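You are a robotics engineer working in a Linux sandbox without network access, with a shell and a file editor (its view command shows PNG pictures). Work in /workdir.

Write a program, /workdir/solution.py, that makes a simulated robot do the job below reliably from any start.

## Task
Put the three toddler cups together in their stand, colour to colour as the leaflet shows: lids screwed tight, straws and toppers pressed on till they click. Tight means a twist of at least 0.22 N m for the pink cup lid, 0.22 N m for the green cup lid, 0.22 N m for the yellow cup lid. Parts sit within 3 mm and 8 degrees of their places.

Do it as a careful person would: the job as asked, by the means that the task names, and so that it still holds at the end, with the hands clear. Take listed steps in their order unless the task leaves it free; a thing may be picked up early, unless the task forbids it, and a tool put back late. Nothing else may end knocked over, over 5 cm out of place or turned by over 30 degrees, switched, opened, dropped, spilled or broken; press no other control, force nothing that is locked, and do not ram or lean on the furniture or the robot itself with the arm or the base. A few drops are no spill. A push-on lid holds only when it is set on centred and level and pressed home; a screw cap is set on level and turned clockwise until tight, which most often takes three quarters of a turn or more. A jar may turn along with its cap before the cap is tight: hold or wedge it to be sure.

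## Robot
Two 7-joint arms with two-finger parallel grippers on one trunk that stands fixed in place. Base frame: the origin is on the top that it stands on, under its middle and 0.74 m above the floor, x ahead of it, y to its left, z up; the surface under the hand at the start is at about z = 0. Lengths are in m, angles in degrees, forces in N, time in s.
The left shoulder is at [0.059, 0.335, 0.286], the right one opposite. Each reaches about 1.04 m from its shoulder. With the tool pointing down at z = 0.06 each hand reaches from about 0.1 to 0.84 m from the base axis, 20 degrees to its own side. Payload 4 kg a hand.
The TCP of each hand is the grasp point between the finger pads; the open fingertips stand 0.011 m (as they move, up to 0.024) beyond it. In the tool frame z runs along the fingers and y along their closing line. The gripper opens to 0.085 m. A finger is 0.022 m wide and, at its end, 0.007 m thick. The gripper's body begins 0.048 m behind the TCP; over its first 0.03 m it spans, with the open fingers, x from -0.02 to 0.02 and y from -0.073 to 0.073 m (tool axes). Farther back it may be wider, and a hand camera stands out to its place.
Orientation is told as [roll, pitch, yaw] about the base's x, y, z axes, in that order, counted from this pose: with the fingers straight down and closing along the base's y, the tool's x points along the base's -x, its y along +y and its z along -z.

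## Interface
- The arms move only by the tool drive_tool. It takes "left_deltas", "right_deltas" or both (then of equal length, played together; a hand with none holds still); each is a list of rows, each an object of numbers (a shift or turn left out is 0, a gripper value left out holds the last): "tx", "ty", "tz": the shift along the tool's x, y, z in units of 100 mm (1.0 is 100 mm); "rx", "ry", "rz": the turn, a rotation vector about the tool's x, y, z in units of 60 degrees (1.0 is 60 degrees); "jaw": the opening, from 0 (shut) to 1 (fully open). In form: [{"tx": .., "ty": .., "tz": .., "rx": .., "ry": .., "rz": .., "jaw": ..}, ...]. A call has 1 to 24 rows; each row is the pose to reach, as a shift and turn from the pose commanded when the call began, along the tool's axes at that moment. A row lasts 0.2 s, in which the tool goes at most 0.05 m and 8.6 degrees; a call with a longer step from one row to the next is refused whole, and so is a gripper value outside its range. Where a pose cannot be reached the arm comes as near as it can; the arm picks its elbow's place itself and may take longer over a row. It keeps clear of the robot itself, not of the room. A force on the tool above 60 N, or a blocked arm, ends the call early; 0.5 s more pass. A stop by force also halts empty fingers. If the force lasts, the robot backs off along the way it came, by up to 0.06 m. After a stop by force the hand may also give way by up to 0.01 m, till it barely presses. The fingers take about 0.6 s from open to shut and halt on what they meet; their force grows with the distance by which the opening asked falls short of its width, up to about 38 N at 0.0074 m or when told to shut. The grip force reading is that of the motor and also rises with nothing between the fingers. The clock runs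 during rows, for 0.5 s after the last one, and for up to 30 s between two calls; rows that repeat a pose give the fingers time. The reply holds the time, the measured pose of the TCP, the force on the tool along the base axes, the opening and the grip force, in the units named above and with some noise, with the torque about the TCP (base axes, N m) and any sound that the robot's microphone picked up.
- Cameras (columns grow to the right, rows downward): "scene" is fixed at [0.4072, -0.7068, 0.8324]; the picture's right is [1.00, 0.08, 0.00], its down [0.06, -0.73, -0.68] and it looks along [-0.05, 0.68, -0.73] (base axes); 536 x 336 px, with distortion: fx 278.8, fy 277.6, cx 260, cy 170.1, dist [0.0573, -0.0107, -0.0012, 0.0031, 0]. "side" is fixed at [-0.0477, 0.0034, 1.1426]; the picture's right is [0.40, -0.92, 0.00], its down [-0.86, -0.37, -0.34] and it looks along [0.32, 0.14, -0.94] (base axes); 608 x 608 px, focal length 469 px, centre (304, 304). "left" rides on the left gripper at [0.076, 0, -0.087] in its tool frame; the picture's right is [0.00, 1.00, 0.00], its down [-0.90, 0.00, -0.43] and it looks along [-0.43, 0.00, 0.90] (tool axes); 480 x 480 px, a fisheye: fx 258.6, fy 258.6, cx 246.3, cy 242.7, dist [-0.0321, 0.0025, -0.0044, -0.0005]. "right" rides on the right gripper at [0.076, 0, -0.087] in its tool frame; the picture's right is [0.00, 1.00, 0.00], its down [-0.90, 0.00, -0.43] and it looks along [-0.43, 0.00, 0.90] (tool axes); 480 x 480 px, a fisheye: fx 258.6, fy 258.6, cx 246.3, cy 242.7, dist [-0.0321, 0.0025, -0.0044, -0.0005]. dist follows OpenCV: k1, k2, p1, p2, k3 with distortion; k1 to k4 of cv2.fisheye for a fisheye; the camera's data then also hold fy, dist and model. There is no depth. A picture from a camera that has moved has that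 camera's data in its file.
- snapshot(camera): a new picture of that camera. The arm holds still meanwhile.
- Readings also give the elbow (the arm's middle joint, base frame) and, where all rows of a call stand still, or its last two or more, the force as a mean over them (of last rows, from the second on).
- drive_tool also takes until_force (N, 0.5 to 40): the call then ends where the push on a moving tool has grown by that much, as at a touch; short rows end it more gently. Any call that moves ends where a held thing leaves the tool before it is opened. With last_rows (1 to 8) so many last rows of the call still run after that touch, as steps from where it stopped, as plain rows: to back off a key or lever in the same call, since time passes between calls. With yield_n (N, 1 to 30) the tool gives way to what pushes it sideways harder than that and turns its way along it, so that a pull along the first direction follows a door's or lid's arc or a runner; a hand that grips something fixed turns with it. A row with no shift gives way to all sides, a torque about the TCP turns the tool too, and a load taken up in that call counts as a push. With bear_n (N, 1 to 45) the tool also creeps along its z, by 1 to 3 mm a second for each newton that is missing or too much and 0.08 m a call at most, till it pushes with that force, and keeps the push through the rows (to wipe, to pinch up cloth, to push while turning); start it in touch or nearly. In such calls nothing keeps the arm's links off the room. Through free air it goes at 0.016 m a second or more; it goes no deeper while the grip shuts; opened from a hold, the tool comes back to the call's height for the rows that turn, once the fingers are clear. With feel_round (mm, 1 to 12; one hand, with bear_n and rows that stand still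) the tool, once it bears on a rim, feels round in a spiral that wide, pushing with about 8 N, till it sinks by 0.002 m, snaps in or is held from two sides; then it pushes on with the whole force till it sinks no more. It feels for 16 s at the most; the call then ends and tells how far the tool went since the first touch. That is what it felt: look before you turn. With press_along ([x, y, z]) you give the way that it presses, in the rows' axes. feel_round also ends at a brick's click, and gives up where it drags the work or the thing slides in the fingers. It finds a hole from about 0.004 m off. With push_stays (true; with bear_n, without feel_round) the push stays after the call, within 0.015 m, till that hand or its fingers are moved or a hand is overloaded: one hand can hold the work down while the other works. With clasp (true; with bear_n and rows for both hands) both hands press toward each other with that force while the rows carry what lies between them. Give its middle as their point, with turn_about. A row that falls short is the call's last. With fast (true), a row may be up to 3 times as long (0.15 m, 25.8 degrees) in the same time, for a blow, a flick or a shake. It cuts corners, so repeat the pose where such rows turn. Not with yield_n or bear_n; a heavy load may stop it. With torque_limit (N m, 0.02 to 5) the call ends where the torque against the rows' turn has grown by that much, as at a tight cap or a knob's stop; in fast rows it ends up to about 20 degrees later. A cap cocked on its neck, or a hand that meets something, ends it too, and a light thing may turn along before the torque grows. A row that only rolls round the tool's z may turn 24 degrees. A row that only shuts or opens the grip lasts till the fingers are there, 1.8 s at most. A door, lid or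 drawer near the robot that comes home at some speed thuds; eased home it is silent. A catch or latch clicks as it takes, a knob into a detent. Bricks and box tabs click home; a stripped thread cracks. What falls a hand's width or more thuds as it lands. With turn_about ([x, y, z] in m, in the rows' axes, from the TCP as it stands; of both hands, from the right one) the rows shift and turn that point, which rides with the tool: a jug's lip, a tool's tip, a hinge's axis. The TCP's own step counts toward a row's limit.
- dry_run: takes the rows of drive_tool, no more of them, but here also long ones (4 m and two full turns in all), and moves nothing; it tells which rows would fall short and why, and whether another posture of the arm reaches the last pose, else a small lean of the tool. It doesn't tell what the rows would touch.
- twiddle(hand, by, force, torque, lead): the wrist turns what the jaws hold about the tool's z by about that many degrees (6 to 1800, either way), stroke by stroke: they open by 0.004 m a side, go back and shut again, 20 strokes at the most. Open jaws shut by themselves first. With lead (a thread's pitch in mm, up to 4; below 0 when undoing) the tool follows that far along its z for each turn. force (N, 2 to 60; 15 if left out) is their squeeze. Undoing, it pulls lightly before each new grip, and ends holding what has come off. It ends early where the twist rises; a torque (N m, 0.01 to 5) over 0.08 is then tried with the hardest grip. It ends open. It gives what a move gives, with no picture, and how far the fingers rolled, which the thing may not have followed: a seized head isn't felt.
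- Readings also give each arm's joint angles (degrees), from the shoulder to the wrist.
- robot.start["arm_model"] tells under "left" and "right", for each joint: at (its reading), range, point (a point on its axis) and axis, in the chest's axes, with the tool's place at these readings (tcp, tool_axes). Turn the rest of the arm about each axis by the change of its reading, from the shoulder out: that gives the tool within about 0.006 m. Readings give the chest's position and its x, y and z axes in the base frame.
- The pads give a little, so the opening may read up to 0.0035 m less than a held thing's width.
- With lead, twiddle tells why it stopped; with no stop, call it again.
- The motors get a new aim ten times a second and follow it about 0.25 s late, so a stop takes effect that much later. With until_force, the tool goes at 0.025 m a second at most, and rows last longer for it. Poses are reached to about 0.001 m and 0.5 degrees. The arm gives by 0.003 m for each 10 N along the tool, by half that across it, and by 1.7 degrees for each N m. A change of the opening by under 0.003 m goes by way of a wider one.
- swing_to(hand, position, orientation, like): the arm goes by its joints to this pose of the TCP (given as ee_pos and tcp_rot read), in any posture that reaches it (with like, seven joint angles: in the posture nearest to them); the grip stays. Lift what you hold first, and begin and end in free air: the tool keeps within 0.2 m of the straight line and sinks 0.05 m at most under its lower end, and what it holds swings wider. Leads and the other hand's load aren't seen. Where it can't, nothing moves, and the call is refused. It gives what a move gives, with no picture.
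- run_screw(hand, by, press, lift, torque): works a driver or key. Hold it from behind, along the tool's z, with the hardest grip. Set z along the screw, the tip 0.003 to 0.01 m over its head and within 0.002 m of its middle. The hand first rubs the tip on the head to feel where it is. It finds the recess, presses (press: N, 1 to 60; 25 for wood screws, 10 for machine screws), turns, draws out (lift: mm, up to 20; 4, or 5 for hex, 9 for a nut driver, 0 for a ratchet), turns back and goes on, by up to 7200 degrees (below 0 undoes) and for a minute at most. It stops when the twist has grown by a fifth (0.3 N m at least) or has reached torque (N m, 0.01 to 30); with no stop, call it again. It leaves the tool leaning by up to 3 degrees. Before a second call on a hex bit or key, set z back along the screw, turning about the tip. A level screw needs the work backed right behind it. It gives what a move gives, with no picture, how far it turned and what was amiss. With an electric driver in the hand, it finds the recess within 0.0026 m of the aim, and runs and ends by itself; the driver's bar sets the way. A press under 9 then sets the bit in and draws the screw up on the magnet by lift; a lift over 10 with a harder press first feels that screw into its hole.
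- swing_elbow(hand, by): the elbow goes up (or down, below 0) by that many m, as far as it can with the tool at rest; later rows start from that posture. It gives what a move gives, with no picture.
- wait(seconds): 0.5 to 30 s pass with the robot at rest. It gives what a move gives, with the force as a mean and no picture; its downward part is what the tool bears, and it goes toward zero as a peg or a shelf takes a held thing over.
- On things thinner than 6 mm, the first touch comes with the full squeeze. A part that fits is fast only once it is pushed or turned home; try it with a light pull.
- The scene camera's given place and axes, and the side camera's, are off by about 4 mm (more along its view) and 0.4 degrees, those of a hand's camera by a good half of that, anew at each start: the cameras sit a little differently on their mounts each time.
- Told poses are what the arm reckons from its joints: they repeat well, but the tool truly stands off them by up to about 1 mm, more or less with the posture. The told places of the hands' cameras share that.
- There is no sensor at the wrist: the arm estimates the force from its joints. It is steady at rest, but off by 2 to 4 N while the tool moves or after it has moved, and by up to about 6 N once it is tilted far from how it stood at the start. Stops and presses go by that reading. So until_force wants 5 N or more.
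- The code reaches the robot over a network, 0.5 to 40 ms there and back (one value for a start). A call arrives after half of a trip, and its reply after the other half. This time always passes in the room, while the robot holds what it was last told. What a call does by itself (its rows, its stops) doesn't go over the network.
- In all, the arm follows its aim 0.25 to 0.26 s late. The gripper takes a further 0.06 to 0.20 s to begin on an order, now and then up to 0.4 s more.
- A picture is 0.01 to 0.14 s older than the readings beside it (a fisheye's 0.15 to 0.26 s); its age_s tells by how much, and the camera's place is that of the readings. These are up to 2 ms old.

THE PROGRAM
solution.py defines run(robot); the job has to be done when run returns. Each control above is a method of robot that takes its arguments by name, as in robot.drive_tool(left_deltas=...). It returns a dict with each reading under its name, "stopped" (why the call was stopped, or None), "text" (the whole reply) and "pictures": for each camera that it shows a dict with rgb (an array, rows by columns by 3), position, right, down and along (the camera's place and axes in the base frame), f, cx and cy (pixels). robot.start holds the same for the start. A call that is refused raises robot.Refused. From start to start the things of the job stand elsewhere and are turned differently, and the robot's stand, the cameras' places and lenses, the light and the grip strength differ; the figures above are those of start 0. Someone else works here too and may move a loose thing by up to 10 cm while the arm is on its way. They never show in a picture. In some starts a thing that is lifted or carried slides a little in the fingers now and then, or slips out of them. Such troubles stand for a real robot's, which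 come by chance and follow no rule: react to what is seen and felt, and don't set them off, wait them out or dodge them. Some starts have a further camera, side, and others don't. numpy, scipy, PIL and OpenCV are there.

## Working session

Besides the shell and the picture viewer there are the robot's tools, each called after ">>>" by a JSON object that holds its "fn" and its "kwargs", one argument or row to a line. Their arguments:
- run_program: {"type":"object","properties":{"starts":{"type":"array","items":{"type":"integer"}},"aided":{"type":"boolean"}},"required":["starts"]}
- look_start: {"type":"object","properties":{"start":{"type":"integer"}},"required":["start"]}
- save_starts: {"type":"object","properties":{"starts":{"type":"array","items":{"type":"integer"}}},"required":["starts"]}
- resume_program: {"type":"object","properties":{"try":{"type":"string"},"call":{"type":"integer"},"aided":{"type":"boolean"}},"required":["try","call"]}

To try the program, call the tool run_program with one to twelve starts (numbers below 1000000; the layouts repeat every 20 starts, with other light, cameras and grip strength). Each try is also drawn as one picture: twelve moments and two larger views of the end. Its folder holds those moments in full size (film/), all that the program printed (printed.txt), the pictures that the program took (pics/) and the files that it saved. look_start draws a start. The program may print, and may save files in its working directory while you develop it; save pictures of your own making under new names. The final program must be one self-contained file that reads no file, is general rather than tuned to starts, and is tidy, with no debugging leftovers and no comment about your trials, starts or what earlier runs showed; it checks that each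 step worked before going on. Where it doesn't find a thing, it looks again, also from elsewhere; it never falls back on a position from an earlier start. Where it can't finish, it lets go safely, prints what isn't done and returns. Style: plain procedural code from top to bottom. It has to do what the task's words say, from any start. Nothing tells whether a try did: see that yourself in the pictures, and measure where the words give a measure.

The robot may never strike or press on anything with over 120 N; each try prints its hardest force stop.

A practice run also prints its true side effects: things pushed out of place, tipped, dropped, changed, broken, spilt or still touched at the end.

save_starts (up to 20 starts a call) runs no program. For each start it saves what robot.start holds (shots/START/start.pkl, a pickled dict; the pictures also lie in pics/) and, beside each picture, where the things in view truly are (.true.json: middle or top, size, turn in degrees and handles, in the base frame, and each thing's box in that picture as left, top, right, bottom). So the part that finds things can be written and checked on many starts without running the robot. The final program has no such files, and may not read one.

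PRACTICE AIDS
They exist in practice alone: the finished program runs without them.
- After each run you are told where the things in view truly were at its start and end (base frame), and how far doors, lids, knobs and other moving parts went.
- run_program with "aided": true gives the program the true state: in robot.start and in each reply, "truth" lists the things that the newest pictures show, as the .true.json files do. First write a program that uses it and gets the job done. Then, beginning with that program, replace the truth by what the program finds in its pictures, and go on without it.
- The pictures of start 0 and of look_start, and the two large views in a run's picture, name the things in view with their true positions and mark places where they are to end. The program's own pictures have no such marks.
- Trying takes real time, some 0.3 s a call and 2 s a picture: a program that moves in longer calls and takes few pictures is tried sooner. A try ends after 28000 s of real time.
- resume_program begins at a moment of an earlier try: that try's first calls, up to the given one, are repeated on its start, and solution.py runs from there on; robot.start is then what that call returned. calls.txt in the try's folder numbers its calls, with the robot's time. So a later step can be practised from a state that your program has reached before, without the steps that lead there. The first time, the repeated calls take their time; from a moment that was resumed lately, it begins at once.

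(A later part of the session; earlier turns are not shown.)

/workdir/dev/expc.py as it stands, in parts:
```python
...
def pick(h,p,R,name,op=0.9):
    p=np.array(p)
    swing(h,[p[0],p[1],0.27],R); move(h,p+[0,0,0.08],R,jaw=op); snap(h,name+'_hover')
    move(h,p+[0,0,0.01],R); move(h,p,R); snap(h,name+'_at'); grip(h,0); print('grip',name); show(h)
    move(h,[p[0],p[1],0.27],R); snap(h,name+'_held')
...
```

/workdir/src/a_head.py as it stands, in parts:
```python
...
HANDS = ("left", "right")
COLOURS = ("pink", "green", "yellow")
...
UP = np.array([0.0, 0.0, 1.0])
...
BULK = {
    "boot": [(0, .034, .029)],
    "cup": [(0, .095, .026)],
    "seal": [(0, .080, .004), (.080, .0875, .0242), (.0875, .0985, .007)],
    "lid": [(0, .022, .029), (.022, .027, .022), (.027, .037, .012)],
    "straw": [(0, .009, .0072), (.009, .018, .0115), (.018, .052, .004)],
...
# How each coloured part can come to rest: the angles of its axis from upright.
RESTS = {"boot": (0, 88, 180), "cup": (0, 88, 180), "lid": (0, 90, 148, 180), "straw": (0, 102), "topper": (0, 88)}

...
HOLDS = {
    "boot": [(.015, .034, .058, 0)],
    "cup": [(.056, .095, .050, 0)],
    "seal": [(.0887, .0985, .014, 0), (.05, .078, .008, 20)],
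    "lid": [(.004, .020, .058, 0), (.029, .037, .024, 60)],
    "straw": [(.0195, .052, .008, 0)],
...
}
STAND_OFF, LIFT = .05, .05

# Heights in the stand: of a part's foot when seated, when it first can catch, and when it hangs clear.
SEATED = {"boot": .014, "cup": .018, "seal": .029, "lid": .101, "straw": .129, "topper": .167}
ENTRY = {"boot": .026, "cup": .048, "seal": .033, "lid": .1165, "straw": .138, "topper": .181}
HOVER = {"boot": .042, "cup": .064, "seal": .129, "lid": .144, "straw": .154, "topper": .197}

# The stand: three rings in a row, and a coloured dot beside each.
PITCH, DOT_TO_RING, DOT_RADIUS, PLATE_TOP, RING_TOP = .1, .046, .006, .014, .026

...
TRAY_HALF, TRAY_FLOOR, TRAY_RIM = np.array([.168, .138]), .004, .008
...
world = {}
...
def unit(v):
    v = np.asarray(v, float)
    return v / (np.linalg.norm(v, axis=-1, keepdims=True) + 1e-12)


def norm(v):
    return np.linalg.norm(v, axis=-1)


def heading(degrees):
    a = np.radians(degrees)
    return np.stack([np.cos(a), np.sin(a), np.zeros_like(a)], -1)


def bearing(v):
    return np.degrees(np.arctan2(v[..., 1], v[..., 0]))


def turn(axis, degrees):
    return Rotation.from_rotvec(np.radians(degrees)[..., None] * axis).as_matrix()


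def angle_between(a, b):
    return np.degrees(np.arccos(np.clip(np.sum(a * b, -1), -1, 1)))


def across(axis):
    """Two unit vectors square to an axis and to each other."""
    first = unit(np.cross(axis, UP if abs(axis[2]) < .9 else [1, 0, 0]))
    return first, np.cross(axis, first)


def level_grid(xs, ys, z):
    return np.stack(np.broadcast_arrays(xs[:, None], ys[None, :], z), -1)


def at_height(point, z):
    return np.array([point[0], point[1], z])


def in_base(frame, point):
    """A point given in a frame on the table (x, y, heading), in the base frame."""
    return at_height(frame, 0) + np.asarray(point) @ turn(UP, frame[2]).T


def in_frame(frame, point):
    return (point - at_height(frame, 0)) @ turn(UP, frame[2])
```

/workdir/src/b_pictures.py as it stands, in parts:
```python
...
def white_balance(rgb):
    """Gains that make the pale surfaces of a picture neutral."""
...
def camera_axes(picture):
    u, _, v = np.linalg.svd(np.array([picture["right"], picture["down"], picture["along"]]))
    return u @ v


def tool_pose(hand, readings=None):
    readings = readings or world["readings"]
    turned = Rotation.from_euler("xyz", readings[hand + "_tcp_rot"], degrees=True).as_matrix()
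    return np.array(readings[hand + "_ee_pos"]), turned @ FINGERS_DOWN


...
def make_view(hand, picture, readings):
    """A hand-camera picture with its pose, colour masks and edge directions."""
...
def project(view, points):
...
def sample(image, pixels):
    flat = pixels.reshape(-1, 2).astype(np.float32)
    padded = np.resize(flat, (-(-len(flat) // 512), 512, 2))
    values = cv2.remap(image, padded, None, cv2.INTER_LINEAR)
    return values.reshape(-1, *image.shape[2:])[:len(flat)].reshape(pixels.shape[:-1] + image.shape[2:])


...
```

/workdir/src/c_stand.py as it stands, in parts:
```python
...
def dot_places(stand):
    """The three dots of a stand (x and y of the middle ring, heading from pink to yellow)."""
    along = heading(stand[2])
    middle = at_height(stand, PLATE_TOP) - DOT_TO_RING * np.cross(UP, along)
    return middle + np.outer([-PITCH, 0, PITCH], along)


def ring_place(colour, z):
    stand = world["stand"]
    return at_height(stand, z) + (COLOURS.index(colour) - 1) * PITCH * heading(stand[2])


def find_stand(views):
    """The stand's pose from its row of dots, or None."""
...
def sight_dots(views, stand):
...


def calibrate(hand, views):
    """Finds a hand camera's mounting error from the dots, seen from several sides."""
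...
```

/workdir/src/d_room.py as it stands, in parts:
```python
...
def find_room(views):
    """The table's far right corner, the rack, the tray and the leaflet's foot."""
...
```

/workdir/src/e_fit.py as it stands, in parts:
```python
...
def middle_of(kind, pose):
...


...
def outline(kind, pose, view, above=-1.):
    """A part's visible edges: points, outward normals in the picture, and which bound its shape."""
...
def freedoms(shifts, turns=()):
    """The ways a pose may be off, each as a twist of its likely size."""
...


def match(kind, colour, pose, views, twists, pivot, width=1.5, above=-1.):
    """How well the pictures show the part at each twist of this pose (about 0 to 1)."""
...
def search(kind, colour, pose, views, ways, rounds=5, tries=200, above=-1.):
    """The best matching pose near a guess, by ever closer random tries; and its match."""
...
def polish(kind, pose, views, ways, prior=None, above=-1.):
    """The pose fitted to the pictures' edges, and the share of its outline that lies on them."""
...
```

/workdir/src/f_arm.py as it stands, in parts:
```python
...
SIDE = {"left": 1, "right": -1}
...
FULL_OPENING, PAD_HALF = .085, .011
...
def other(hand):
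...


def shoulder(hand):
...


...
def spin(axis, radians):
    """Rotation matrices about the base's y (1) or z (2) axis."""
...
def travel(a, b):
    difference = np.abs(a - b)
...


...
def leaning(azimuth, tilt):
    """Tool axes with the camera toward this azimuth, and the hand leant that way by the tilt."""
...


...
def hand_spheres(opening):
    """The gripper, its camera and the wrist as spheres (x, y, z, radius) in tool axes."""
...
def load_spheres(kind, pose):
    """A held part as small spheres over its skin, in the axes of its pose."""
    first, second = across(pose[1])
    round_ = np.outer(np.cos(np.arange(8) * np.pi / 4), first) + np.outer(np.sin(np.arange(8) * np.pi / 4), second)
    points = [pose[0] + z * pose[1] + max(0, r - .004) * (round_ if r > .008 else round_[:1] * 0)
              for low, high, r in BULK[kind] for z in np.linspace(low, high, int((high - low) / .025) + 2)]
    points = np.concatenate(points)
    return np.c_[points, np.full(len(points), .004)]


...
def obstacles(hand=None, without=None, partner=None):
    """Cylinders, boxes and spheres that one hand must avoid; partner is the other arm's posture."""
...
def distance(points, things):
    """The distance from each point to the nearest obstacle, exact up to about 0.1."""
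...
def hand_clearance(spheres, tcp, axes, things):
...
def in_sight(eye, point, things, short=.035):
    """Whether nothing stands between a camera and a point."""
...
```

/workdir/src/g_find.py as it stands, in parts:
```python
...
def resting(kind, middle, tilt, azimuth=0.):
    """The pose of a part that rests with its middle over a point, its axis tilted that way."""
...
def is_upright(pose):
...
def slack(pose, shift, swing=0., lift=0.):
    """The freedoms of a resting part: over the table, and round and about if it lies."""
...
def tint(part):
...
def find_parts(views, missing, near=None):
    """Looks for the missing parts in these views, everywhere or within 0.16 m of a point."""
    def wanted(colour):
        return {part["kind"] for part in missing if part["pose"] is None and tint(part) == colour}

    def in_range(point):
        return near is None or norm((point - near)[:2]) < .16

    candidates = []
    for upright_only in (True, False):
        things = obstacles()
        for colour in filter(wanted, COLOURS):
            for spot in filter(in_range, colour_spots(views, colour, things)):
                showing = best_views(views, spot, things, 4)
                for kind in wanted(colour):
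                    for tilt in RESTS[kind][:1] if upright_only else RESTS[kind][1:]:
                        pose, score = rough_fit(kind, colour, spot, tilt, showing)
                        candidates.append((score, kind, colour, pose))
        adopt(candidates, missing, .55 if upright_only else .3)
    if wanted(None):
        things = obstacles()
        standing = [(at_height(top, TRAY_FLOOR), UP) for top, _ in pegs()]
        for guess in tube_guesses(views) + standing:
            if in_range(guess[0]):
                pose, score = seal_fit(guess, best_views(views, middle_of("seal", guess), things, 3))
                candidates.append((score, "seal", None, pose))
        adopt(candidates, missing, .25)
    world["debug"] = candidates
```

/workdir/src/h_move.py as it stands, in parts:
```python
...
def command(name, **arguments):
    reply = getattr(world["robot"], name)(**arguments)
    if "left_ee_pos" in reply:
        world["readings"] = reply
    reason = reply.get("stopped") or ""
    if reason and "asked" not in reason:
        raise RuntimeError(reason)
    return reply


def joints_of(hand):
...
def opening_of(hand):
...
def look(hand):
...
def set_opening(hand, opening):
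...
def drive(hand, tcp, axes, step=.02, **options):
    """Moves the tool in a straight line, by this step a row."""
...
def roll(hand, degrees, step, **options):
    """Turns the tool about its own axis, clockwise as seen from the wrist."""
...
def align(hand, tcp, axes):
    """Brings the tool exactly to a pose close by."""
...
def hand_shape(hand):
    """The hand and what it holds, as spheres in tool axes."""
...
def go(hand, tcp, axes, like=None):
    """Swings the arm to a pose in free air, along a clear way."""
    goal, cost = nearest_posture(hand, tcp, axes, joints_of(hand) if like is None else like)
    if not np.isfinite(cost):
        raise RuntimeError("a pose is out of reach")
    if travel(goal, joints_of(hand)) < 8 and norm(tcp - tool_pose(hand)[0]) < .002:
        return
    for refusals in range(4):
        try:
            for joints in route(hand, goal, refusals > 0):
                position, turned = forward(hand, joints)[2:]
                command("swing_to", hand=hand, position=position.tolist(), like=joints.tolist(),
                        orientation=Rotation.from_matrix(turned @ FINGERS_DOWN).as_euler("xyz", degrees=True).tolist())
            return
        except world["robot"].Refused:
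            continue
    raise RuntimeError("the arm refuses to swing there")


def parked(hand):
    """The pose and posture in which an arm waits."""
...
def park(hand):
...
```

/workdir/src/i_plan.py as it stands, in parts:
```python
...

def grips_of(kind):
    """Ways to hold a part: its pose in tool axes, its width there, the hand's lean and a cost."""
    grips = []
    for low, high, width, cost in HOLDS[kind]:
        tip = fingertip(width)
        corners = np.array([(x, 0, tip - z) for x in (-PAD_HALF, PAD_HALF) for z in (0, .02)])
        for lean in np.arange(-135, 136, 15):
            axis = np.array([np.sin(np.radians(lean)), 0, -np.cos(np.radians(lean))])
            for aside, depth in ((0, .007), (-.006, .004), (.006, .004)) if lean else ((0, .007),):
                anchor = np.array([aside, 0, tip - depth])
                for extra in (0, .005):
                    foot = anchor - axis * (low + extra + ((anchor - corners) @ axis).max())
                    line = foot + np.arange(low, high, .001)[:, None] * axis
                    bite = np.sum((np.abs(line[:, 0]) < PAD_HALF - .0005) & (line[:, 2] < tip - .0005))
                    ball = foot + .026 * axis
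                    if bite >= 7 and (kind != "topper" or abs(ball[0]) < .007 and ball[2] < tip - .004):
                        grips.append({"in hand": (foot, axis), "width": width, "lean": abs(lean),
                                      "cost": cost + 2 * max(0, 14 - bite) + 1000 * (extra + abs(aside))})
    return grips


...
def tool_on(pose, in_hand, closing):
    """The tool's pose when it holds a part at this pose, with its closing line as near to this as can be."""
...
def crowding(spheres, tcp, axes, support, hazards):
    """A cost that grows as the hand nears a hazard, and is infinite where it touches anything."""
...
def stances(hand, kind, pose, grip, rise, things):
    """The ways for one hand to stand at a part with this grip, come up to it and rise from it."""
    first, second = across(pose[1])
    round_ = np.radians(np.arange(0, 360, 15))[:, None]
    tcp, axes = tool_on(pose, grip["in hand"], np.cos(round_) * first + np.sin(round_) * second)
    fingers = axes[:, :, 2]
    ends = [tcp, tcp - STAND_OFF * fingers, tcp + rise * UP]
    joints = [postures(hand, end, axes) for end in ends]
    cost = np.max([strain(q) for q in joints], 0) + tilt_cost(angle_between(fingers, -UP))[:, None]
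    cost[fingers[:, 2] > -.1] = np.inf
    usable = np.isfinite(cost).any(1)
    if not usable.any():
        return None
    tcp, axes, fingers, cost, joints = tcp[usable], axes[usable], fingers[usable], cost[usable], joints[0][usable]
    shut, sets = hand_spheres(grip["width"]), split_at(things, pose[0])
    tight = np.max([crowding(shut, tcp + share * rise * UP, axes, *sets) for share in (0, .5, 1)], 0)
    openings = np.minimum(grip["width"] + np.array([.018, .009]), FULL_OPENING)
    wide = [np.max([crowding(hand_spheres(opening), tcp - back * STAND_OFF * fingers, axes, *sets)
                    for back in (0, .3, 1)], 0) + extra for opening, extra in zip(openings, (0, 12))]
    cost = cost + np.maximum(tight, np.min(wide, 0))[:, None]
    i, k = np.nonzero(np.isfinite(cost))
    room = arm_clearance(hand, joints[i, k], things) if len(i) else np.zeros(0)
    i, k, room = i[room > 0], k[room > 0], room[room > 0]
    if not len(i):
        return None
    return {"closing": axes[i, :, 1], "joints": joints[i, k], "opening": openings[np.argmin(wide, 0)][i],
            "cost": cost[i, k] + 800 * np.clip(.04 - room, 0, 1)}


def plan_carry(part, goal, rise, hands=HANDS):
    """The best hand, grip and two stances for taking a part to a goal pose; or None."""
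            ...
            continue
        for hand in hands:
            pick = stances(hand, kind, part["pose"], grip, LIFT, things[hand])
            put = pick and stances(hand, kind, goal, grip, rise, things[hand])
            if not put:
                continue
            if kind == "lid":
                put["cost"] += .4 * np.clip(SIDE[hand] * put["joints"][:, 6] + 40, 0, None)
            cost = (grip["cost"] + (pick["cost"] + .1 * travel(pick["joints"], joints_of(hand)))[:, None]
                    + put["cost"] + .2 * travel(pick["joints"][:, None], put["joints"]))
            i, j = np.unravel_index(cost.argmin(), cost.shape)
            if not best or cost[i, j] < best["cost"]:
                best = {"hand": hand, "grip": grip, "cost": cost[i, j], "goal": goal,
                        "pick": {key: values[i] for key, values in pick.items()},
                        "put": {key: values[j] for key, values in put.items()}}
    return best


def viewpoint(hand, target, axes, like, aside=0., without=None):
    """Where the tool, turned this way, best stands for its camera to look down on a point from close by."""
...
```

```bash
cd /workdir && sed -n '/^def run/,$p' runs/007_start28/solution.py | cut -c1-220; cut -c1-200 runs/007_start28/printed.txt | head -24
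```

```text
def run(robot):
    init(robot); h='right'
    def T():
        r=call('snapshot',camera=h); print('    ',[(t['name'][-4:],t['yaw'],t['foot_top_z'][0]) for t in r['truth'] if any(n in t['name'] for n in('green toddler','green cup lid','yellow cup boot','stand'))])
    def sh(): r=S['r']; print(r[h+'_ee_pos'],r[h+'_tcp_rot'][2],'F',r[h+'_ft_force'],'Tz',r[h+'_torque'][2],r[h+'_joint angles'][2::4],extra(r))
    for j,bear in enumerate((6,12,12)):
        grip(h,0.85); move(h,[0.317,0.154,0.16]); swing(h,[0.317,0.154,0.16],tool(-70)); move(h,[0.317,0.154,0.124]); grip(h,0); call('wait',seconds=0.5); sh()
        for k in range(4):
            r=call('drive_tool',right_deltas=[{'rz':6*(i+1)/60} for i in range(5)],bear_n=bear,torque_limit=0.3); sh(); T()
            if r['stopped']: break
[0.3173, 0.1535, 0.1237] -69.9 F [0.7, -2.7, -1.9] Tz 0.02 [-0.1, 48.2] []
[0.3164, 0.1541, 0.1231] -99.5 F [-3.7, -1.6, 6.8] Tz 0.16 [6.8, 22.9] []
     [('tand', -87.0, 0.0), (' cup', -179.0, 0.018), ('boot', 17.0, 0.014), (' lid', 106.0, 0.101)]
[0.3166, 0.1541, 0.1232] -129.5 F [-2.3, -3.4, 9.3] Tz 0.11 [14.0, -2.8] []
     [('tand', -87.0, 0.0), (' cup', 152.0, 0.018), ('boot', 15.0, 0.014), (' lid', 76.0, 0.101)]
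[0.3168, 0.1541, 0.1232] -159.8 F [-5.2, -4.3, 8.7] Tz 0.1 [21.3, -29.1] []
     [('tand', -87.0, 0.0), (' cup', 122.0, 0.018), ('boot', 12.0, 0.014), (' lid', 45.0, 0.101)]
[0.3167, 0.1542, 0.1231] 170.4 F [-1.9, -3.3, 7.1] Tz 0.12 [28.4, -54.9] []
     [('tand', -87.0, 0.0), (' cup', 92.0, 0.018), ('boot', 10.0, 0.014), (' lid', 16.0, 0.101)]
[0.317, 0.1539, 0.1243] -70.0 F [0.6, -1.9, -1.4] Tz 0.06 [0.5, 48.2] []
STOPPED drive_tool stopped in row 3 (right hand): the torque grew by the amount asked; the commanded pose is now the measured one
[0.3159, 0.1545, 0.1237] -77.1 F [-0.5, -3.3, 0.1] Tz 0.03 [1.9, 41.9] ['stopped in row 3 (right hand): the torque grew by the amount asked; the commanded pose is now the measured one']
     [('tand', -87.0, 0.0), (' cup', 87.0, 0.018), ('boot', 8.0, 0.014), (' lid', 10.0, 0.101)]
[0.3165, 0.1535, 0.1253] -69.9 F [-1.6, -1.9, 2.8] Tz 0.07 [-0.7, 47.9] []
STOPPED drive_tool stopped in row 3 (right hand): the torque grew by the amount asked; the commanded pose is now the measured one
[0.3164, 0.153, 0.1254] -81.4 F [-0.3, -1.0, -0.4] Tz 0.0 [1.9, 37.9] ['stopped in row 3 (right hand): the torque grew by the amount asked; the commanded pose is now the measured one']
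     [('tand', -87.0, 0.0), (' cup', 76.0, 0.018), ('boot', 7.0, 0.014), (' lid', -2.0, 0.101)]
```

```bash
cd /workdir && cat > src/j_sight.py <<'E'
# ---------------------------------------------------------------- looking closely

def part_of(kind, colour):
    return next(part for part in world["parts"] if (part["kind"], part["colour"]) == (kind, colour))


def beneath(part):
    level = STEPS.index(part["kind"])
    return part_of(STEPS[level - 1], part["colour"]) if level else None


def loose_parts():
    return [part for part in world["parts"] if not part["seated"] and not part["holder"]]


def held_pose(part, readings=None):
    tcp, axes = tool_pose(part["holder"], readings)
    return tcp + axes @ part["in hand"][0], axes @ part["in hand"][1]


def blanked(view, parts):
    """A view without the pixels that these parts cover."""
    clear = view["clear"].copy()
    for part in parts:
        pose = held_pose(part, view["source"][2]) if part["holder"] else part["pose"]
        for low, high, radius in BULK[part["kind"]] if pose else ():
            rims = [pose[0] + z * pose[1] + (radius + .002) * circle(pose[1], 16) for z in (low, high)]
            pixels = project(view, np.concatenate(rims))
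            if np.abs(pixels).max() < 2000:
                cv2.fillConvexPoly(clear, cv2.convexHull(np.round(pixels).astype(np.int32)), 0)
    return {**view, "clear": clear}


def unscreened(views, part):
    """The views without the other parts that stand nearer to the camera than this one."""
    def reach(view, it):
        return norm(view["eye"] - middle_of(it["kind"], it["pose"]))

    def screens(view, it):
        below = it["seated"] and part["seated"] and it["colour"] == part["colour"]
        return it["holder"] or (it["pose"] is not None and not below and reach(view, it) < reach(view, part))

    return [blanked(view, [it for it in world["parts"] if it is not part and screens(view, it)]) for view in views]


def share_shown(view, part):
    points = outline(part["kind"], part["pose"], view)[0]
    return np.mean(sample(view["clear"], project(view, points)) > .5)


def refresh(view, point):
    """Checks that the loose parts round a point are where they were, and looks for those that aren't."""
    gone = []
    for part in loose_parts():
        if part["pose"] is None or norm((part["pose"][0] - point)[:2]) > .2:
            continue
        kind, pose = part["kind"], part["pose"]
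        middle, (seen,) = middle_of(kind, pose), unscreened([view], part)
        if (norm(middle - view["eye"]) < .32 and share_shown(seen, part) > .7
                and in_sight(view["eye"], middle, obstacles(without=part))
                and search(kind, tint(part), pose, [seen], slack(pose, .004, 5, .002), 5, 100)[1] < LEAST_MATCH[kind]):
            gone.append(part)
    places = [part["pose"][0] for part in gone]
    for part in gone:
        part["pose"] = None
    for part, place in zip(gone, places):
        find_parts([blanked(view, world["parts"])], [part], place)
    return gone


def measure(part, views):
    """Refines a loose part's pose from close views."""
    kind, views = part["kind"], unscreened(views, part)
    ways = freedoms(np.diag([.004, .004, .002]), 4 * np.array(across(part["pose"][1])))
    pose = search(kind, tint(part), part["pose"], views, ways)[0]
    pose = polish(kind, pose, views, ways, part["pose"])[0]
    level = resting(kind, middle_of(kind, pose), 0 if pose[1][2] > 0 else 180)
    if kind != "seal" and angle_between(pose[1], level[1]) < 7 and abs(pose[0][2] - level[0][2]) < .003:
        pose = polish(kind, level, views, slack(level, .003))[0]
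    part["pose"] = pose


def measure_in_hand(part, view):
    """Corrects the pose of a held part where it has slid or turned in the fingers."""
    kind, pose = part["kind"], held_pose(part)
    tcp, axes = tool_pose(part["holder"])
    x, y, z = axes.T
    ways = freedoms([.003 * x, .004 * z, .0002 * y], [7 * y, (4 if kind == "topper" else .3) * np.cross(y, pose[1])])
    found = polish(kind, search(kind, tint(part), pose, [view], ways)[0], [view], ways, pose)[0]
    before, after = (match(kind, tint(part), p, [view], np.zeros((1, 6)), p[0])[0] for p in (pose, found))
    if after < LEAST_MATCH[kind] / 2:
        raise RuntimeError("the part can't be seen in the fingers")
    if after > before + .12:
        part["in hand"] = (found[0] - tcp) @ axes, found[1] @ axes


def move_stand(stand):
    """Takes the stand, and all that it holds, to be at a new pose."""
    for part in world["parts"]:
        if part["seated"]:
            foot, axis = part["pose"]
            part["pose"] = in_base(stand, in_frame(world["stand"], foot)), turn(UP, stand[2] - world["stand"][2]) @ axis
    world["stand"] = stand


def measure_stand(views):
    """Refines the stand's pose from its dots; False if they aren't where they were."""
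    sights = sight_dots([blanked(view, world["parts"]) for view in views], world["stand"])

    def misfit(x):
        places = dot_places(world["stand"] + x * [.001, .001, 1])
        return np.concatenate([(project(view, places[k]) - pixel) / .3 for view, k, pixel in sights] + [x / [5, 5, 1]])

    if sights:
        move_stand(world["stand"] + least_squares(misfit, np.full(3, .1), diff_step=.05, loss="soft_l1").x * [.001, .001, 1])
    return bool(sights)


def measure_seated(part, views):
    """Refines where the top of a stack stands; False if it isn't there."""
    kind, views, ways = part["kind"], unscreened(views, part), slack((part["pose"][0], UP), .002)
    pose, score = search(kind, tint(part), part["pose"], views, ways, above=SHOWS_FROM[kind])
    if score > LEAST_MATCH[kind]:
        part["pose"] = polish(kind, pose, views, ways, above=SHOWS_FROM[kind])[0]
    return score > LEAST_MATCH[kind]


def seat_of(part):
    """The pose in which a part is seated."""
    below = beneath(part)
    return at_height(below["pose"][0] if below else ring_place(part["colour"], 0), SEATED[part["kind"]]), UP


def look_round(hand, shift=(0, 0), azimuth=0.):
    """Views of this arm's side of the table from above."""
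    park(other(hand))
    set_opening(hand, FULL_OPENING)
    views = []
    for place in SURVEY[hand]:
        try:
            go(hand, np.r_[np.add(place, shift), .27], leaning(azimuth, 0))
            views.append(look(hand))
        except RuntimeError as trouble:
            print("A viewpoint is left out:", trouble)
    return views


def calibrate_camera(hand, views):
    """Adds views of the stand from three sides, and finds the camera's mounting error."""
    park(other(hand))
    for _ in range(3):
        place, close = np.array([min(world["stand"][0], .33) - .03, world["stand"][1], .19]), []
        for azimuth in bearing(place - shoulder(hand)) + np.array([0, 115, -115]):
            go(hand, place, leaning(azimuth, 0))
            close.append(look(hand))
        if len(sight_dots(close, world["stand"])) >= 5:
            return calibrate(hand, views + close)
        views = []
        stand = find_stand(close)
        world["stand"] = world["stand"] if stand is None else stand
    raise RuntimeError("the stand's dots can't be seen")


def take_stock(views):
    """Finds the stand and all loose parts anew in views of the whole table."""
    stacks = [part for part in world["parts"] if part["seated"]]
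    if not measure_stand(views):
        stand = find_stand(views)
        move_stand(world["stand"] if stand is None else stand)
    for part in loose_parts():
        part["pose"] = None
    find_parts([blanked(view, stacks) for view in views], loose_parts())


def survey():
    """Looks the whole table over again, each time from other places."""
    world["surveys"] += 1
    shift = .03 * heading(137. * world["surveys"])[:2] - [.02, 0]
    take_stock([view for hand in HANDS for view in look_round(hand, shift, 15. * (-1) ** world["surveys"])])


def get_bearings(start):
    """Learns the room, the cameras' errors and where everything lies."""
    for hand in HANDS:
        picture = start["pictures"][hand]
        world["gains"][hand] = white_balance(picture["rgb"]).astype(np.float32)
        world["lever"][hand] = camera_axes(picture) @ (np.array(picture["position"]) - start[hand + "_ee_pos"])
    for shift in ((0, 0), (-.04, .03), (-.02, -.04)):
        views = {hand: look_round(hand, shift) for hand in HANDS}
        for hand in HANDS:
            gains = [white_balance(view["source"][1]["rgb"]) for view in views[hand]]
            world["gains"][hand] = np.median(gains, 0).astype(np.float32)
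            views[hand] = [make_view(*view["source"]) for view in views[hand]]
        stand = find_stand(views["left"] + views["right"])
        if stand is not None:
            break
    else:
        raise RuntimeError("the stand can't be found")
    world["stand"] = stand
    find_room(views["left"] + views["right"])
    for hand in HANDS[::-1]:
        calibrate_camera(hand, views[hand])
    views = [make_view(*view["source"]) for view in views["left"] + views["right"]]
    find_room(views)
    take_stock(views)
E
cat > src/k_job.py <<'E'
# ---------------------------------------------------------------- handling a part

def ready(hand, opening):
    park(other(hand))
    if abs(opening_of(hand) - opening) > .003:
        set_opening(hand, opening)


def reach_in(hand, tcp, axes, opening):
    """Goes the last stretch along the fingers, and shuts them."""
    ready(hand, opening)
    for back, step in ((STAND_OFF, .01), (.012, .01), (0, .004)):
        if drive(hand, tcp - back * axes[:, 2], axes, step, until_force=10)["stopped"]:
            raise RuntimeError("the fingers met something")
        if back < STAND_OFF:
            align(hand, tcp - back * axes[:, 2], axes)
    set_opening(hand, 0)


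def let_go(hand, opening):
    """Opens the fingers and draws them back along themselves."""
    set_opening(hand, opening)
    for part in world["parts"]:
        if part["holder"] == hand:
            part.update(pose=held_pose(part), holder=None)
    tcp, axes = tool_pose(hand)
    drive(hand, tcp - STAND_OFF * axes[:, 2], axes, .012)
    if opening < PEEP:
        set_opening(hand, PEEP)


def pick_up(part, goal, rise):
    """Looks at a part from two sides and takes it in a grip that suits the goal."""
    views = []
    for _ in range(8):
        plan = part["pose"] and plan_carry(part, goal, rise)
        if not plan:
            return None
        hand, grip, stance = plan["hand"], plan["grip"], plan["pick"]
        tcp, axes = tool_on(part["pose"], grip["in hand"], stance["closing"])
        before, (here, here_axes) = tcp - STAND_OFF * axes[:, 2], tool_pose(hand)
        if len(views) == 2 and norm(here - before) < .008 and angle_between(here_axes.T, axes.T).max() < 6:
            break
        middle = middle_of(part["kind"], part["pose"])
        ready(hand, max(stance["opening"], PEEP))
        spot = not views and viewpoint(hand, middle, axes, stance["joints"], .3 * (not is_upright(part["pose"])), part)
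        go(hand, *(spot or (before, axes, stance["joints"])))
        views = views[-1:] + [look(hand)]
        if any(it is part for it in refresh(views[-1], middle)):
            views = []
        else:
            measure(part, views)
    else:
        raise RuntimeError("its place stays unsure")
    reach_in(hand, tcp, axes, stance["opening"])
    if abs(opening_of(hand) - grip["width"]) > .004:
        let_go(hand, stance["opening"])
        raise RuntimeError("the fingers missed it")
    tcp, axes = tool_pose(hand)
    foot, axis = (part["pose"][0] - tcp) @ axes, part["pose"][1] @ axes
    part.update({"holder": hand, "pose": None, "width": opening_of(hand), "in hand": (foot * [1, 0, 1], unit(axis * [1, 0, 1]))})
    if drive(hand, tcp + LIFT * UP, axes, .01, until_force=12)["stopped"]:
        raise RuntimeError("it is caught on something")
    return plan["put"]


def plan_put(part, goal, rise, like):
    """The stance for putting a held part down as it now sits in the fingers."""
    hand = part["holder"]
    put = stances(hand, part["kind"], goal, part, rise, obstacles(hand))
    if not put:
        raise RuntimeError("it sits badly in the fingers")
    best = (put["cost"] + .5 * travel(put["joints"], like)).argmin()
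    return {key: values[best] for key, values in put.items()}


def press_down(part, lowest, force):
    """Lowers a held part slowly until it bears or its foot is at this height; returns what was heard."""
    heard = ""
    for _ in range(4):
        tcp, axes = tool_pose(part["holder"])
        way = held_pose(part)[0][2] - lowest
        reply = drive(part["holder"], tcp - min(way, .024) * UP, axes, .001, until_force=force)
        heard += reply["text"]
        if reply["stopped"] or way <= .024:
            break
    return heard


def insert(part, seat, closing):
    """Lowers a part that hangs over its seat into it; whether it went home."""
    hand, kind = part["holder"], part["kind"]
    home = LID_SET_ON if kind == "lid" else SEATED[kind]
    align(hand, *tool_on((at_height(seat, HOVER[kind]), UP), part["in hand"], closing))
    tcp, axes = tool_on((at_height(seat, ENTRY[kind] + .004), UP), part["in hand"], closing)
    if drive(hand, tcp, axes, .005, until_force=8)["stopped"]:
        return False
    align(hand, tcp, axes)
    heard = press_down(part, home - .006, 7)
    if held_pose(part)[0][2] > home + .0025 and "snap" not in heard:
        heard += command("drive_tool", **{hand + "_deltas": [{"tz": 0.}]}, bear_n=8, feel_round=3,
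                         press_along=(-UP @ axes).tolist())["text"]
        heard += press_down(part, home - .006, 7)
    if kind in CLICKING:
        return "snap" in heard or "snap" in press_down(part, home - .008, 11)
    return -.004 < held_pose(part)[0][2] - home < .0025


def sight_seat(part, views):
    below = beneath(part)
    if not (measure_seated(below, views) if below else measure_stand(views)):
        raise RuntimeError("its seat isn't where it was")


def put_in_stand(part, stance):
    hand, kind = part["holder"], part["kind"]
    rise = HOVER[kind] - SEATED[kind]
    for _ in range(4):
        axes = tool_on(seat_of(part), part["in hand"], stance["closing"])[1]
        mouth = at_height(seat_of(part)[0], MOUTH[kind])
        spot = viewpoint(hand, mouth, axes, stance["joints"], 0, beneath(part))
        views = []
        for over in (False, True) if spot else (True,):
            tcp, axes = tool_on(seat_of(part), part["in hand"], stance["closing"])
            go(hand, *((tcp + rise * UP, axes, stance["joints"]) if over else spot))
            views.append(look(hand))
            measure_in_hand(part, views[-1])
            sight_seat(part, views)
            stance = plan_put(part, seat_of(part), rise, stance["joints"])
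        tcp, axes = tool_on(seat_of(part), part["in hand"], stance["closing"])
        if norm(tcp + rise * UP - tool_pose(hand)[0]) > .012 or angle_between(tool_pose(hand)[1].T, axes.T).max() > 8:
            continue
        if insert(part, seat_of(part)[0], stance["closing"]):
            break
        tcp, axes = tool_pose(hand)
        drive(hand, tcp + (HOVER[kind] - held_pose(part)[0][2]) * UP, axes, .01)
    else:
        raise RuntimeError("it won't go in")
    if kind == "lid" and angle_between(tool_pose(hand)[1][:, 2], -UP) < 3:
        roll(hand, roll_room(hand, 1, 100, part), 8, bear_n=7)
    let_go(hand, stance["opening"])
    part.update(pose=(at_height(part["pose"][0], SEATED[kind] + .004 * (kind == "lid")), UP), seated=True)
    if not measure_seated(part, [look(hand)]):
        part.update(pose=None, seated=False)
        raise RuntimeError("it isn't seen in its seat")


def free_spots(point):
    """Roomy places on the table or a tray that both arms can work at, the nearest first."""
    spots = level_grid(np.arange(.2, .47, .02), np.arange(-.4, .45, .02), .03).reshape(-1, 3)
    cylinders, boxes, spheres = obstacles()
    raised = [box for box in boxes if box[0][2] + box[1][2] > TRAY_FLOOR + .001]
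    room = distance(spots * [1, 1, .2], (cylinders, raised, spheres)) * (spots[:, 1] > world["corner"][1] + .1)
    cost = .3 * norm(spots - point) + np.abs(spots[:, 1]) * .2 - 3 * np.minimum(room, .09)
    return [spots[k] for k in np.argsort(cost) if room[k] > .05]


def put_down(part, goal, stance):
    hand = part["holder"]
    for _ in range(2):
        tcp, axes = tool_on(goal, part["in hand"], stance["closing"])
        go(hand, tcp + LIFT * UP, axes, stance["joints"])
        measure_in_hand(part, look(hand))
        stance = plan_put(part, goal, LIFT, stance["joints"])
        tcp, axes = tool_on(goal, part["in hand"], stance["closing"])
        if norm(tcp + LIFT * UP - tool_pose(hand)[0]) < .01:
            break
    if not drive(hand, tcp + .006 * UP, axes, .005, until_force=7)["stopped"]:
        drive(hand, tcp, axes, .001, until_force=5)
    let_go(hand, stance["opening"])


def relay(part):
    """Lays a part down where, and turned so that, it can be taken for the stand."""
    kind, start = part["kind"], part["pose"]
    tilt = min(RESTS[kind][:2], key=lambda rest: abs(rest - angle_between(start[1], UP)))
    goals = [resting(kind, spot, tilt, azimuth) for spot in free_spots(start[0])[:24:6]
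             for azimuth in (np.arange(0, 360, 45) if tilt else [0])]
    best = None, np.inf
    for goal in goals:
        first = plan_carry(part, goal, LIFT)
        part["pose"] = goal
        second = first and plan_carry(part, seat_of(part), HOVER[kind] - SEATED[kind])
        part["pose"] = start
        if second and first["cost"] + second["cost"] < best[1]:
            best = goal, first["cost"] + second["cost"]
    stance = best[0] and pick_up(part, best[0], LIFT)
    if not stance:
        raise RuntimeError("there is no way to take hold of it")
    put_down(part, best[0], stance)


# ---------------------------------------------------------------- screwing a lid on

def roll_room(hand, way, most, lid):
    """How far the hand can roll about its axis, clockwise (1) or back (-1)."""
    tcp, axes = tool_pose(hand)
    angles = np.arange(4, most + 1, 4.)
    room = hand_clearance(hand_spheres(LID_OPENING), tcp, axes @ spin(2, np.radians(way * angles)), obstacles(hand, lid))
    free = (room > .001) & (way * SIDE[hand] * joints_of(hand)[6] + angles < 135)
    return 4. * np.cumprod(free).sum()


def plan_screwing(lid):
    """Stances for one hand over the lid and for the other one round the cup."""
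    cup, best = part_of("cup", lid["colour"]), None
    turning = next(grip for grip in grips_of("lid") if grip["lean"] == 0)
    holds = [grip for grip in grips_of("cup", CUP_WAIST) if 45 <= grip["lean"] <= 75 and grip["cost"] < 2]
    for hand in HANDS:
        over = stances(hand, "lid", lid["pose"], turning, 0, obstacles(hand, lid, parked(other(hand))[2]))
        if not over:
            continue
        cost = over["cost"] + .3 * np.abs(SIDE[hand] * over["joints"][:, 6] - 30) + 30 * (hand != world["last hand"])
        for i in [i for i in np.argsort(cost) if abs(over["joints"][i, 2]) < 45 and abs(over["joints"][i, 4]) < 90][:30]:
            if best and cost[i] + 60 > best["cost"]:
                break
            swept = [obstacles(other(hand), cup, over["joints"][i] + np.eye(7)[6] * SIDE[hand] * angle) for angle in (0, 24)]
            things = *swept[0][:2], np.r_[swept[0][2], swept[1][2]]
            for grip in holds:
                beside = stances(other(hand), "cup", cup["pose"], grip, 0, things)
                if beside and (not best or cost[i] + beside["cost"].min() < best["cost"]):
                    j = beside["cost"].argmin()
                    best = {"hand": hand, "cost": cost[i] + beside["cost"][j], "turning": turning, "holding": grip,
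                            "over": {key: values[i] for key, values in over.items()},
                            "beside": {key: values[j] for key, values in beside.items()}}
    if not best:
        raise RuntimeError("the cup can't be held while its lid is turned")
    return best


def twist_felt(hand):
    return np.array(world["readings"][hand + "_torque"]) @ UP


def screw_on(lid):
    """Runs a lid down its thread, then holds the cup with the other hand and turns the lid tight."""
    plan, cup = plan_screwing(lid), part_of("cup", lid["colour"])
    hand, holder = plan["hand"], other(plan["hand"])
    ready(hand, LID_OPENING)
    tcp, axes = tool_on(lid["pose"], plan["turning"]["in hand"], plan["over"]["closing"])
    go(hand, tcp + STAND_OFF * UP, axes, plan["over"]["joints"])
    if not measure_seated(lid, [look(hand)]):
        raise RuntimeError("the lid isn't on its cup")
    tcp, axes = tool_on(lid["pose"], plan["turning"]["in hand"], plan["over"]["closing"])
    if drive(hand, tcp, axes, .005, until_force=10)["stopped"]:
        raise RuntimeError("the fingers met something")

    back = roll_room(hand, -1, 96, lid)
    stroke = back + roll_room(hand, 1, 120 - back, lid)
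    if stroke < 24:
        raise RuntimeError("there is no room to turn the lid")
    roll(hand, -back, 20)
    for _ in range(int(np.ceil(RUN_DOWN / stroke))):
        align(hand, tcp, axes @ spin(2, np.radians(-back)))
        set_opening(hand, 0)
        roll(hand, stroke, 12, bear_n=7)
        set_opening(hand, LID_OPENING)
        roll(hand, -stroke, 20)
    roll(hand, back, 20)
    align(hand, tcp, axes)

    waist, waist_axes = tool_on((at_height(lid["pose"][0], SEATED["cup"]), UP), plan["holding"]["in hand"], plan["beside"]["closing"])
    set_opening(holder, plan["beside"]["opening"])
    go(holder, waist - STAND_OFF * waist_axes[:, 2], waist_axes, plan["beside"]["joints"])
    reach_in(holder, waist, waist_axes)
    if abs(opening_of(holder) - plan["holding"]["width"]) > .004:
        raise RuntimeError("the fingers missed the cup")
    for _ in range(20):
        set_opening(hand, 0)
        slack_twist = twist_felt(hand)
        for _ in range(8):
            roll(hand, 3, 1)
            twist = twist_felt(hand) - slack_twist
            if twist > TIGHT:
                break
        set_opening(hand, LID_OPENING)
        if twist > TIGHT:
            break
        roll(hand, -24, 12)
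        align(hand, tcp, axes)
    let_go(holder, plan["beside"]["opening"])
    views = [look(holder)]
    park(holder)
    let_go(hand, LID_OPENING)
    views.append(look(hand))
    ways = freedoms(np.diag([.002, .002, .004]), [(3, 0, 0), (0, 3, 0)])
    views = unscreened(views, lid)
    foot, axis = polish("lid", search("lid", lid["colour"], lid["pose"], views, ways)[0], views, ways)[0]
    if twist < TIGHT or abs(foot[2] - SEATED["lid"]) > .003 or angle_between(axis, UP) > 5:
        raise RuntimeError("the lid doesn't come tight and level")
    lid["pose"] = at_height(foot, SEATED["lid"]), UP


# ---------------------------------------------------------------- the job

def fit(part):
    """Takes a part from where it lies to its place in the stand."""
    kind = part["kind"]
    if not part["seated"]:
        if part["pose"] is None:
            survey()
        if part["pose"] is None:
            raise RuntimeError("it can't be found")
        stance = pick_up(part, seat_of(part), HOVER[kind] - SEATED[kind])
        if not stance and part["pose"] is not None:
            relay(part)
            stance = pick_up(part, seat_of(part), HOVER[kind] - SEATED[kind])
        if not stance:
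            raise RuntimeError("it is lost or out of reach")
        world["last hand"] = part["holder"]
        put_in_stand(part, stance)
    if kind == "lid":
        screw_on(part)
    part["done"] = True


def recover():
    """Frees both hands after a setback."""
    for part in world["parts"]:
        if part["holder"] and opening_of(part["holder"]) > part["width"] - .005:
            try:
                tcp, axes = tool_pose(part["holder"])
                drive(part["holder"], tcp + .03 * UP, axes, .01)
                for spot in free_spots(tcp)[:24:3]:
                    for tilt in RESTS[part["kind"]][:2]:
                        for azimuth in np.arange(0, 360, 45) if tilt else [0]:
                            goal = resting(part["kind"], spot, tilt, azimuth)
                            if part["holder"] and stances(part["holder"], part["kind"], goal, part, LIFT, obstacles(part["holder"])):
                                put_down(part, goal, plan_put(part, goal, LIFT, joints_of(part["holder"])))
            except RuntimeError as trouble:
                print("Putting it down failed:", trouble)
        if part["holder"]:
            part.update(holder=None, pose=None)
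    for hand in HANDS:
        tcp, axes = tool_pose(hand)
        if hand_clearance(hand_spheres(opening_of(hand)), tcp, axes, obstacles(hand)) < .01:
            try:
                let_go(hand, min(opening_of(hand) + .012, FULL_OPENING))
            except RuntimeError as trouble:
                print("Drawing back failed:", trouble)


def next_part():
    """The next part in the leaflet's order, leaving awkward ones till the end of their step."""
    waiting = [part for part in world["parts"] if not part["done"] and part["tries"] < TRIES
               and (not beneath(part) or beneath(part)["done"])]
    return min(waiting, default=None, key=lambda part: (STEPS.index(part["kind"]), part["tries"], part["pose"] is None))


def run(robot):
    world.update(robot=robot, readings=robot.start, surveys=0, gains={}, lever={}, mount={hand: np.zeros(6) for hand in HANDS},
                 parts=[{"kind": kind, "colour": colour, "pose": None, "holder": None, "seated": False, "done": False, "tries": 0}
                        for kind in STEPS for colour in COLOURS])
    try:
        get_bearings(robot.start)
        while part := next_part():
            part["tries"] += 1
            try:
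                fit(part)
            except RuntimeError as trouble:
                print(f"The {part['colour']} cup's {part['kind']}: {trouble}")
                recover()
    except RuntimeError as trouble:
        print("Stopping:", trouble)
    for hand in HANDS:
        try:
            park(hand)
        except RuntimeError as trouble:
            print(f"The {hand} arm stays where it is:", trouble)
    left = [f"{part['colour']} {part['kind']}" for part in world["parts"] if not part["done"]]
    print("Not done: " + ", ".join(left) if left else "All three cups are together.")
E
python3 - <<'E'
s=open('/workdir/src/a_head.py').read()
s=s.replace('''STAND_OFF, LIFT = .05, .05
''','''CUP_WAIST = [(.04, .077, .049, 0)]
STAND_OFF, LIFT, PEEP = .05, .05, .05
''')
s=s.replace('''
# The stand: three''','''MOUTH = {"boot": .026, "cup": .048, "seal": .113, "lid": .12, "straw": .138, "topper": .175}
SHOWS_FROM = {"boot": .013, "cup": .05, "seal": .084, "lid": .004, "straw": .01, "topper": .001}
CLICKING = ("straw", "topper")
LID_SET_ON, LID_OPENING, RUN_DOWN, TIGHT = .107, .07, 600, .45
LEAST_MATCH = {"boot": .4, "cup": .3, "seal": .2, "lid": .4, "straw": .35, "topper": .35}
TRIES = 6
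SURVEY = {"left": [(.25, .52), (.39, .52), (.39, .3), (.39, .09), (.25, .09), (.27, .3)],
          "right": [(.27, -.42), (.39, -.42), (.39, -.26), (.39, -.08), (.25, -.08), (.27, -.26)]}

# The stand: three''',1)
s=s.replace('"topper": (0, 88)}','"topper": (0, 88),\n         "seal": (76,)}')
s=s.replace('''def level_grid''','''def circle(axis, count):
    """Unit vectors evenly round an axis."""
    angles = np.linspace(0, 2 * np.pi, count, endpoint=False)
    return np.c_[np.cos(angles), np.sin(angles)] @ across(axis)


def level_grid''')
open('/workdir/src/a_head.py','w').write(s)
s=open('/workdir/src/i_plan.py').read()
s=s.replace('def grips_of(kind):','def grips_of(kind, holds=None):').replace('in HOLDS[kind]:','in holds or HOLDS[kind]:')
s=s.replace('''    first, second = across(pose[1])
    round_ = np.radians(np.arange(0, 360, 15))[:, None]
    tcp, axes = tool_on(pose, grip["in hand"], np.cos(round_) * first + np.sin(round_) * second)
''','''    tcp, axes = tool_on(pose, grip["in hand"], circle(pose[1], 24))
''')
s=s.replace('''    wide = [np.max([crowding(hand_spheres(opening), tcp - back * STAND_OFF * fingers, axes, *sets)
                    for back in (0, .3, 1)], 0)''','''    wide = [np.max([crowding(hand_spheres(max(opening, back * PEEP * (back == 1))), tcp - back * STAND_OFF * fingers, axes, *sets)
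                    for back in (0, .3, 1)], 0)''')
s=s.replace('.1 * travel(pick["joints"], joints_of(hand))','.1 * travel(pick["joints"], joints_of(hand))\n                                    - 15 * (travel(pick["joints"], joints_of(hand)) < 25)')
open('/workdir/src/i_plan.py','w').write(s)
s=open('/workdir/src/f_arm.py').read()
s=s.replace('''    first, second = across(pose[1])
    round_ = np.outer(np.cos(np.arange(8) * np.pi / 4), first) + np.outer(np.sin(np.arange(8) * np.pi / 4), second)
    points = [pose[0] + z * pose[1] + max(0, r - .004) * (round_ if r > .008 else round_[:1] * 0)
''','''    points = [pose[0] + z * pose[1] + (r - .004) * circle(pose[1], 10 if r > .008 else 2)
''')
open('/workdir/src/f_arm.py','w').write(s)
s=open('/workdir/src/k_job.py').read()
s=s.replace('''def reach_in(hand, tcp, axes, opening):
    """Goes the last stretch along the fingers, and shuts them."""
    ready(hand, opening)
''','''def reach_in(hand, tcp, axes):
    """Goes the last stretch along the fingers, and shuts them."""
''').replace('''    reach_in(hand, tcp, axes, stance["opening"])
''','''    ready(hand, stance["opening"])
    reach_in(hand, tcp, axes)
''')
open('/workdir/src/k_job.py','w').write(s)
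s=open('/workdir/src/h_move.py').read()
s=s.replace('''    for refusals in range(4):''','''    if hand_clearance(hand_shape(hand), tcp, axes, obstacles(hand)) < -.001:
        raise RuntimeError("there is no room for the hand")
    for refusals in range(4):''')
s=s.replace('''    if reason and "asked" not in reason:''','''    if any(words in reason for words in ("left the tool", "blocked", "passed its limit")):''')
open('/workdir/src/h_move.py','w').write(s)
E
sed -i '/world\["debug"\]/d' src/c_stand.py; sed -i 's/^    world\["debug"\] = candidates/    world["candidates"] = candidates/' src/g_find.py
cat > dev/u18.py <<'E'
exec(open('dev/load.py').read())
for s in map(int,sys.argv[1:]):
    world.clear(); world.update(pickle.load(open(f'v/world{s}.pkl','rb'))); world['last hand']='right'
    world['readings']={**{h+'_width':.07 for h in HANDS},**{h+'_joint angles':parked(h)[2] for h in HANDS}}
    out=[]; t0=time.time()
    for p in world['parts']: p.update(seated=False,holder=None)
    for p in world['parts'][:12]:
        k=p['kind']; p.update(pose=(ring_place(p['colour'],SEATED[k]+.004*(k=='lid')),UP),seated=True)
        if k=='lid':
            try: P=plan_screwing(p); a=P['holding']['in hand'][1]; out.append(f"{P['hand'][0]}{P['cost']:.0f} lean{np.degrees(np.arctan2(a[0],-a[2])):.0f} j7={P['over']['joints'][6]:.0f} {P['beside']['joints'].round().astype(int)}")
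            except RuntimeError as e: out.append('NONE')
    print(s,f'{time.time()-t0:.0f}s',' | '.join(out),flush=True)
E
export OMP_NUM_THREADS=1 OPENBLAS_NUM_THREADS=1; (timeout 500 python3 dev/u18.py 0 1 2 3 4 5 6 7 8 9 > v/o1.txt 2>&1 &  timeout 500 python3 dev/u18.py 10 11 12 13 14 15 16 17 18 19 > v/o2.txt 2>&1; wait); cat v/o1.txt v/o2.txt | tr -s ' '
```

```text
0 26s r74 lean-60 j7=-19 [-20 54 0 107 -35 75 -12] | r96 lean-45 j7=-30 [ 72 40 0 132 70 47 12] | r86 lean-45 j7=-20 [ 74 41 0 124 77 47 21]
1 19s r118 lean-45 j7=57 [ 23 66 -60 96 28 87 -49] | l118 lean-60 j7=31 [ 33 53 0 114 -86 60 -15] | r76 lean-60 j7=-31 [-14 54 0 108 -41 73 -13]
2 24s r87 lean-60 j7=-7 [ 8 52 0 126 -82 60 -2] | r110 lean-45 j7=-32 [ 67 52 -30 101 70 76 27] | l105 lean-60 j7=25 [-15 52 0 117 -42 68 -8]
3 28s r84 lean-60 j7=-26 [ 12 52 0 120 -68 63 -8] | l128 lean-45 j7=129 [ 19 43 0 115 -37 61 -19] | l122 lean-60 j7=1 [ -8 52 0 125 -36 63 -2]
4 30s l120 lean-60 j7=23 [ 17 52 0 131 -93 60 3] | l139 lean-45 j7=-38 [ 69 55 -30 91 70 79 33] | r74 lean-60 j7=-18 [-18 54 0 107 -37 75 -13]
5 23s r76 lean-60 j7=-30 [ 5 52 0 123 -63 62 -6] | NONE | l106 lean-60 j7=24 [-10 52 0 123 -48 64 -5]
6 23s r74 lean-60 j7=-32 [-15 54 0 107 -40 74 -13] | l140 lean-45 j7=-39 [ 64 53 -30 97 73 76 32] | r103 lean-45 j7=-8 [76 50 0 94 41 69 33]
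7 29s r80 lean-60 j7=-13 [-14 52 0 120 -58 64 -8] | l150 lean-45 j7=-45 [ 62 50 -30 108 74 72 25] | r98 lean-45 j7=-34 [ 63 50 -30 107 74 73 25]
8 29s r76 lean-60 j7=-22 [-31 52 0 120 -41 66 -6] | l144 lean-45 j7=-49 [ 68 52 -30 99 79 71 36] | r102 lean-60 j7=-30 [77 60 0 88 36 85 22]
9 33s r77 lean-60 j7=-21 [-30 52 0 119 -42 66 -7] | l147 lean-45 j7=-51 [ 68 52 -30 100 79 71 35] | l112 lean-60 j7=26 [ 18 52 0 127 -92 60 -2]
10 24s r80 lean-60 j7=-14 [-18 53 0 114 -52 68 -12] | l136 lean-60 j7=5 [ 71 61 -30 96 79 90 21] | l108 lean-60 j7=21 [ 13 53 0 116 -67 64 -12]
11 25s r85 lean-60 j7=-16 [-14 52 0 126 -60 61 -2] | l186 lean-60 j7=85 [ 70 59 -30 106 79 88 14] | r95 lean-45 j7=-32 [ 61 50 -30 106 75 72 26]
12 26s r76 lean-60 j7=-29 [ 6 52 0 122 -63 63 -6] | NONE | r122 lean-45 j7=-25 [ 73 52 -30 99 77 73 33]
13 32s r89 lean-60 j7=-8 [ 8 52 0 128 -83 60 -1] | r94 lean-45 j7=-31 [ 66 52 -30 100 71 76 28] | r93 lean-45 j7=-28 [ 65 51 -30 104 91 62 41]
14 26s r76 lean-60 j7=-24 [-33 52 0 125 -41 63 -3] | l161 lean-60 j7=5 [125 78 60 83 -1 56 76] | l107 lean-60 j7=23 [ 21 52 0 119 -76 62 -10]
15 26s r77 lean-60 j7=-27 [ 6 52 0 118 -62 64 -9] | r112 lean-45 j7=-20 [ 69 50 -30 108 70 74 22] | l106 lean-60 j7=25 [-10 52 0 120 -47 65 -6]
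16 29s r74 lean-60 j7=-20 [-16 53 0 114 -40 70 -10] | l152 lean-60 j7=4 [ 73 62 -30 94 78 91 21] | r105 lean-45 j7=10 [77 50 0 95 40 69 32]
17 25s r79 lean-60 j7=-14 [-22 54 0 109 -47 71 -15] | r118 lean-45 j7=-41 [ 69 39 0 137 92 45 6] | r86 lean-60 j7=-21 [72 64 0 76 40 90 29]
18 29s r83 lean-60 j7=-33 [-16 54 0 109 -39 73 -12] | l131 lean-60 j7=6 [ 72 62 -30 93 79 91 23] | l105 lean-60 j7=25 [ 13 53 0 112 -66 65 -16]
19 35s l169 lean75 j7=5 [ 129 87 60 90 0 66 -117] | r109 lean-45 j7=-18 [ 71 51 -30 102 68 77 25] | l111 lean-60 j7=24 [-22 52 0 129 -53 59 1]
```

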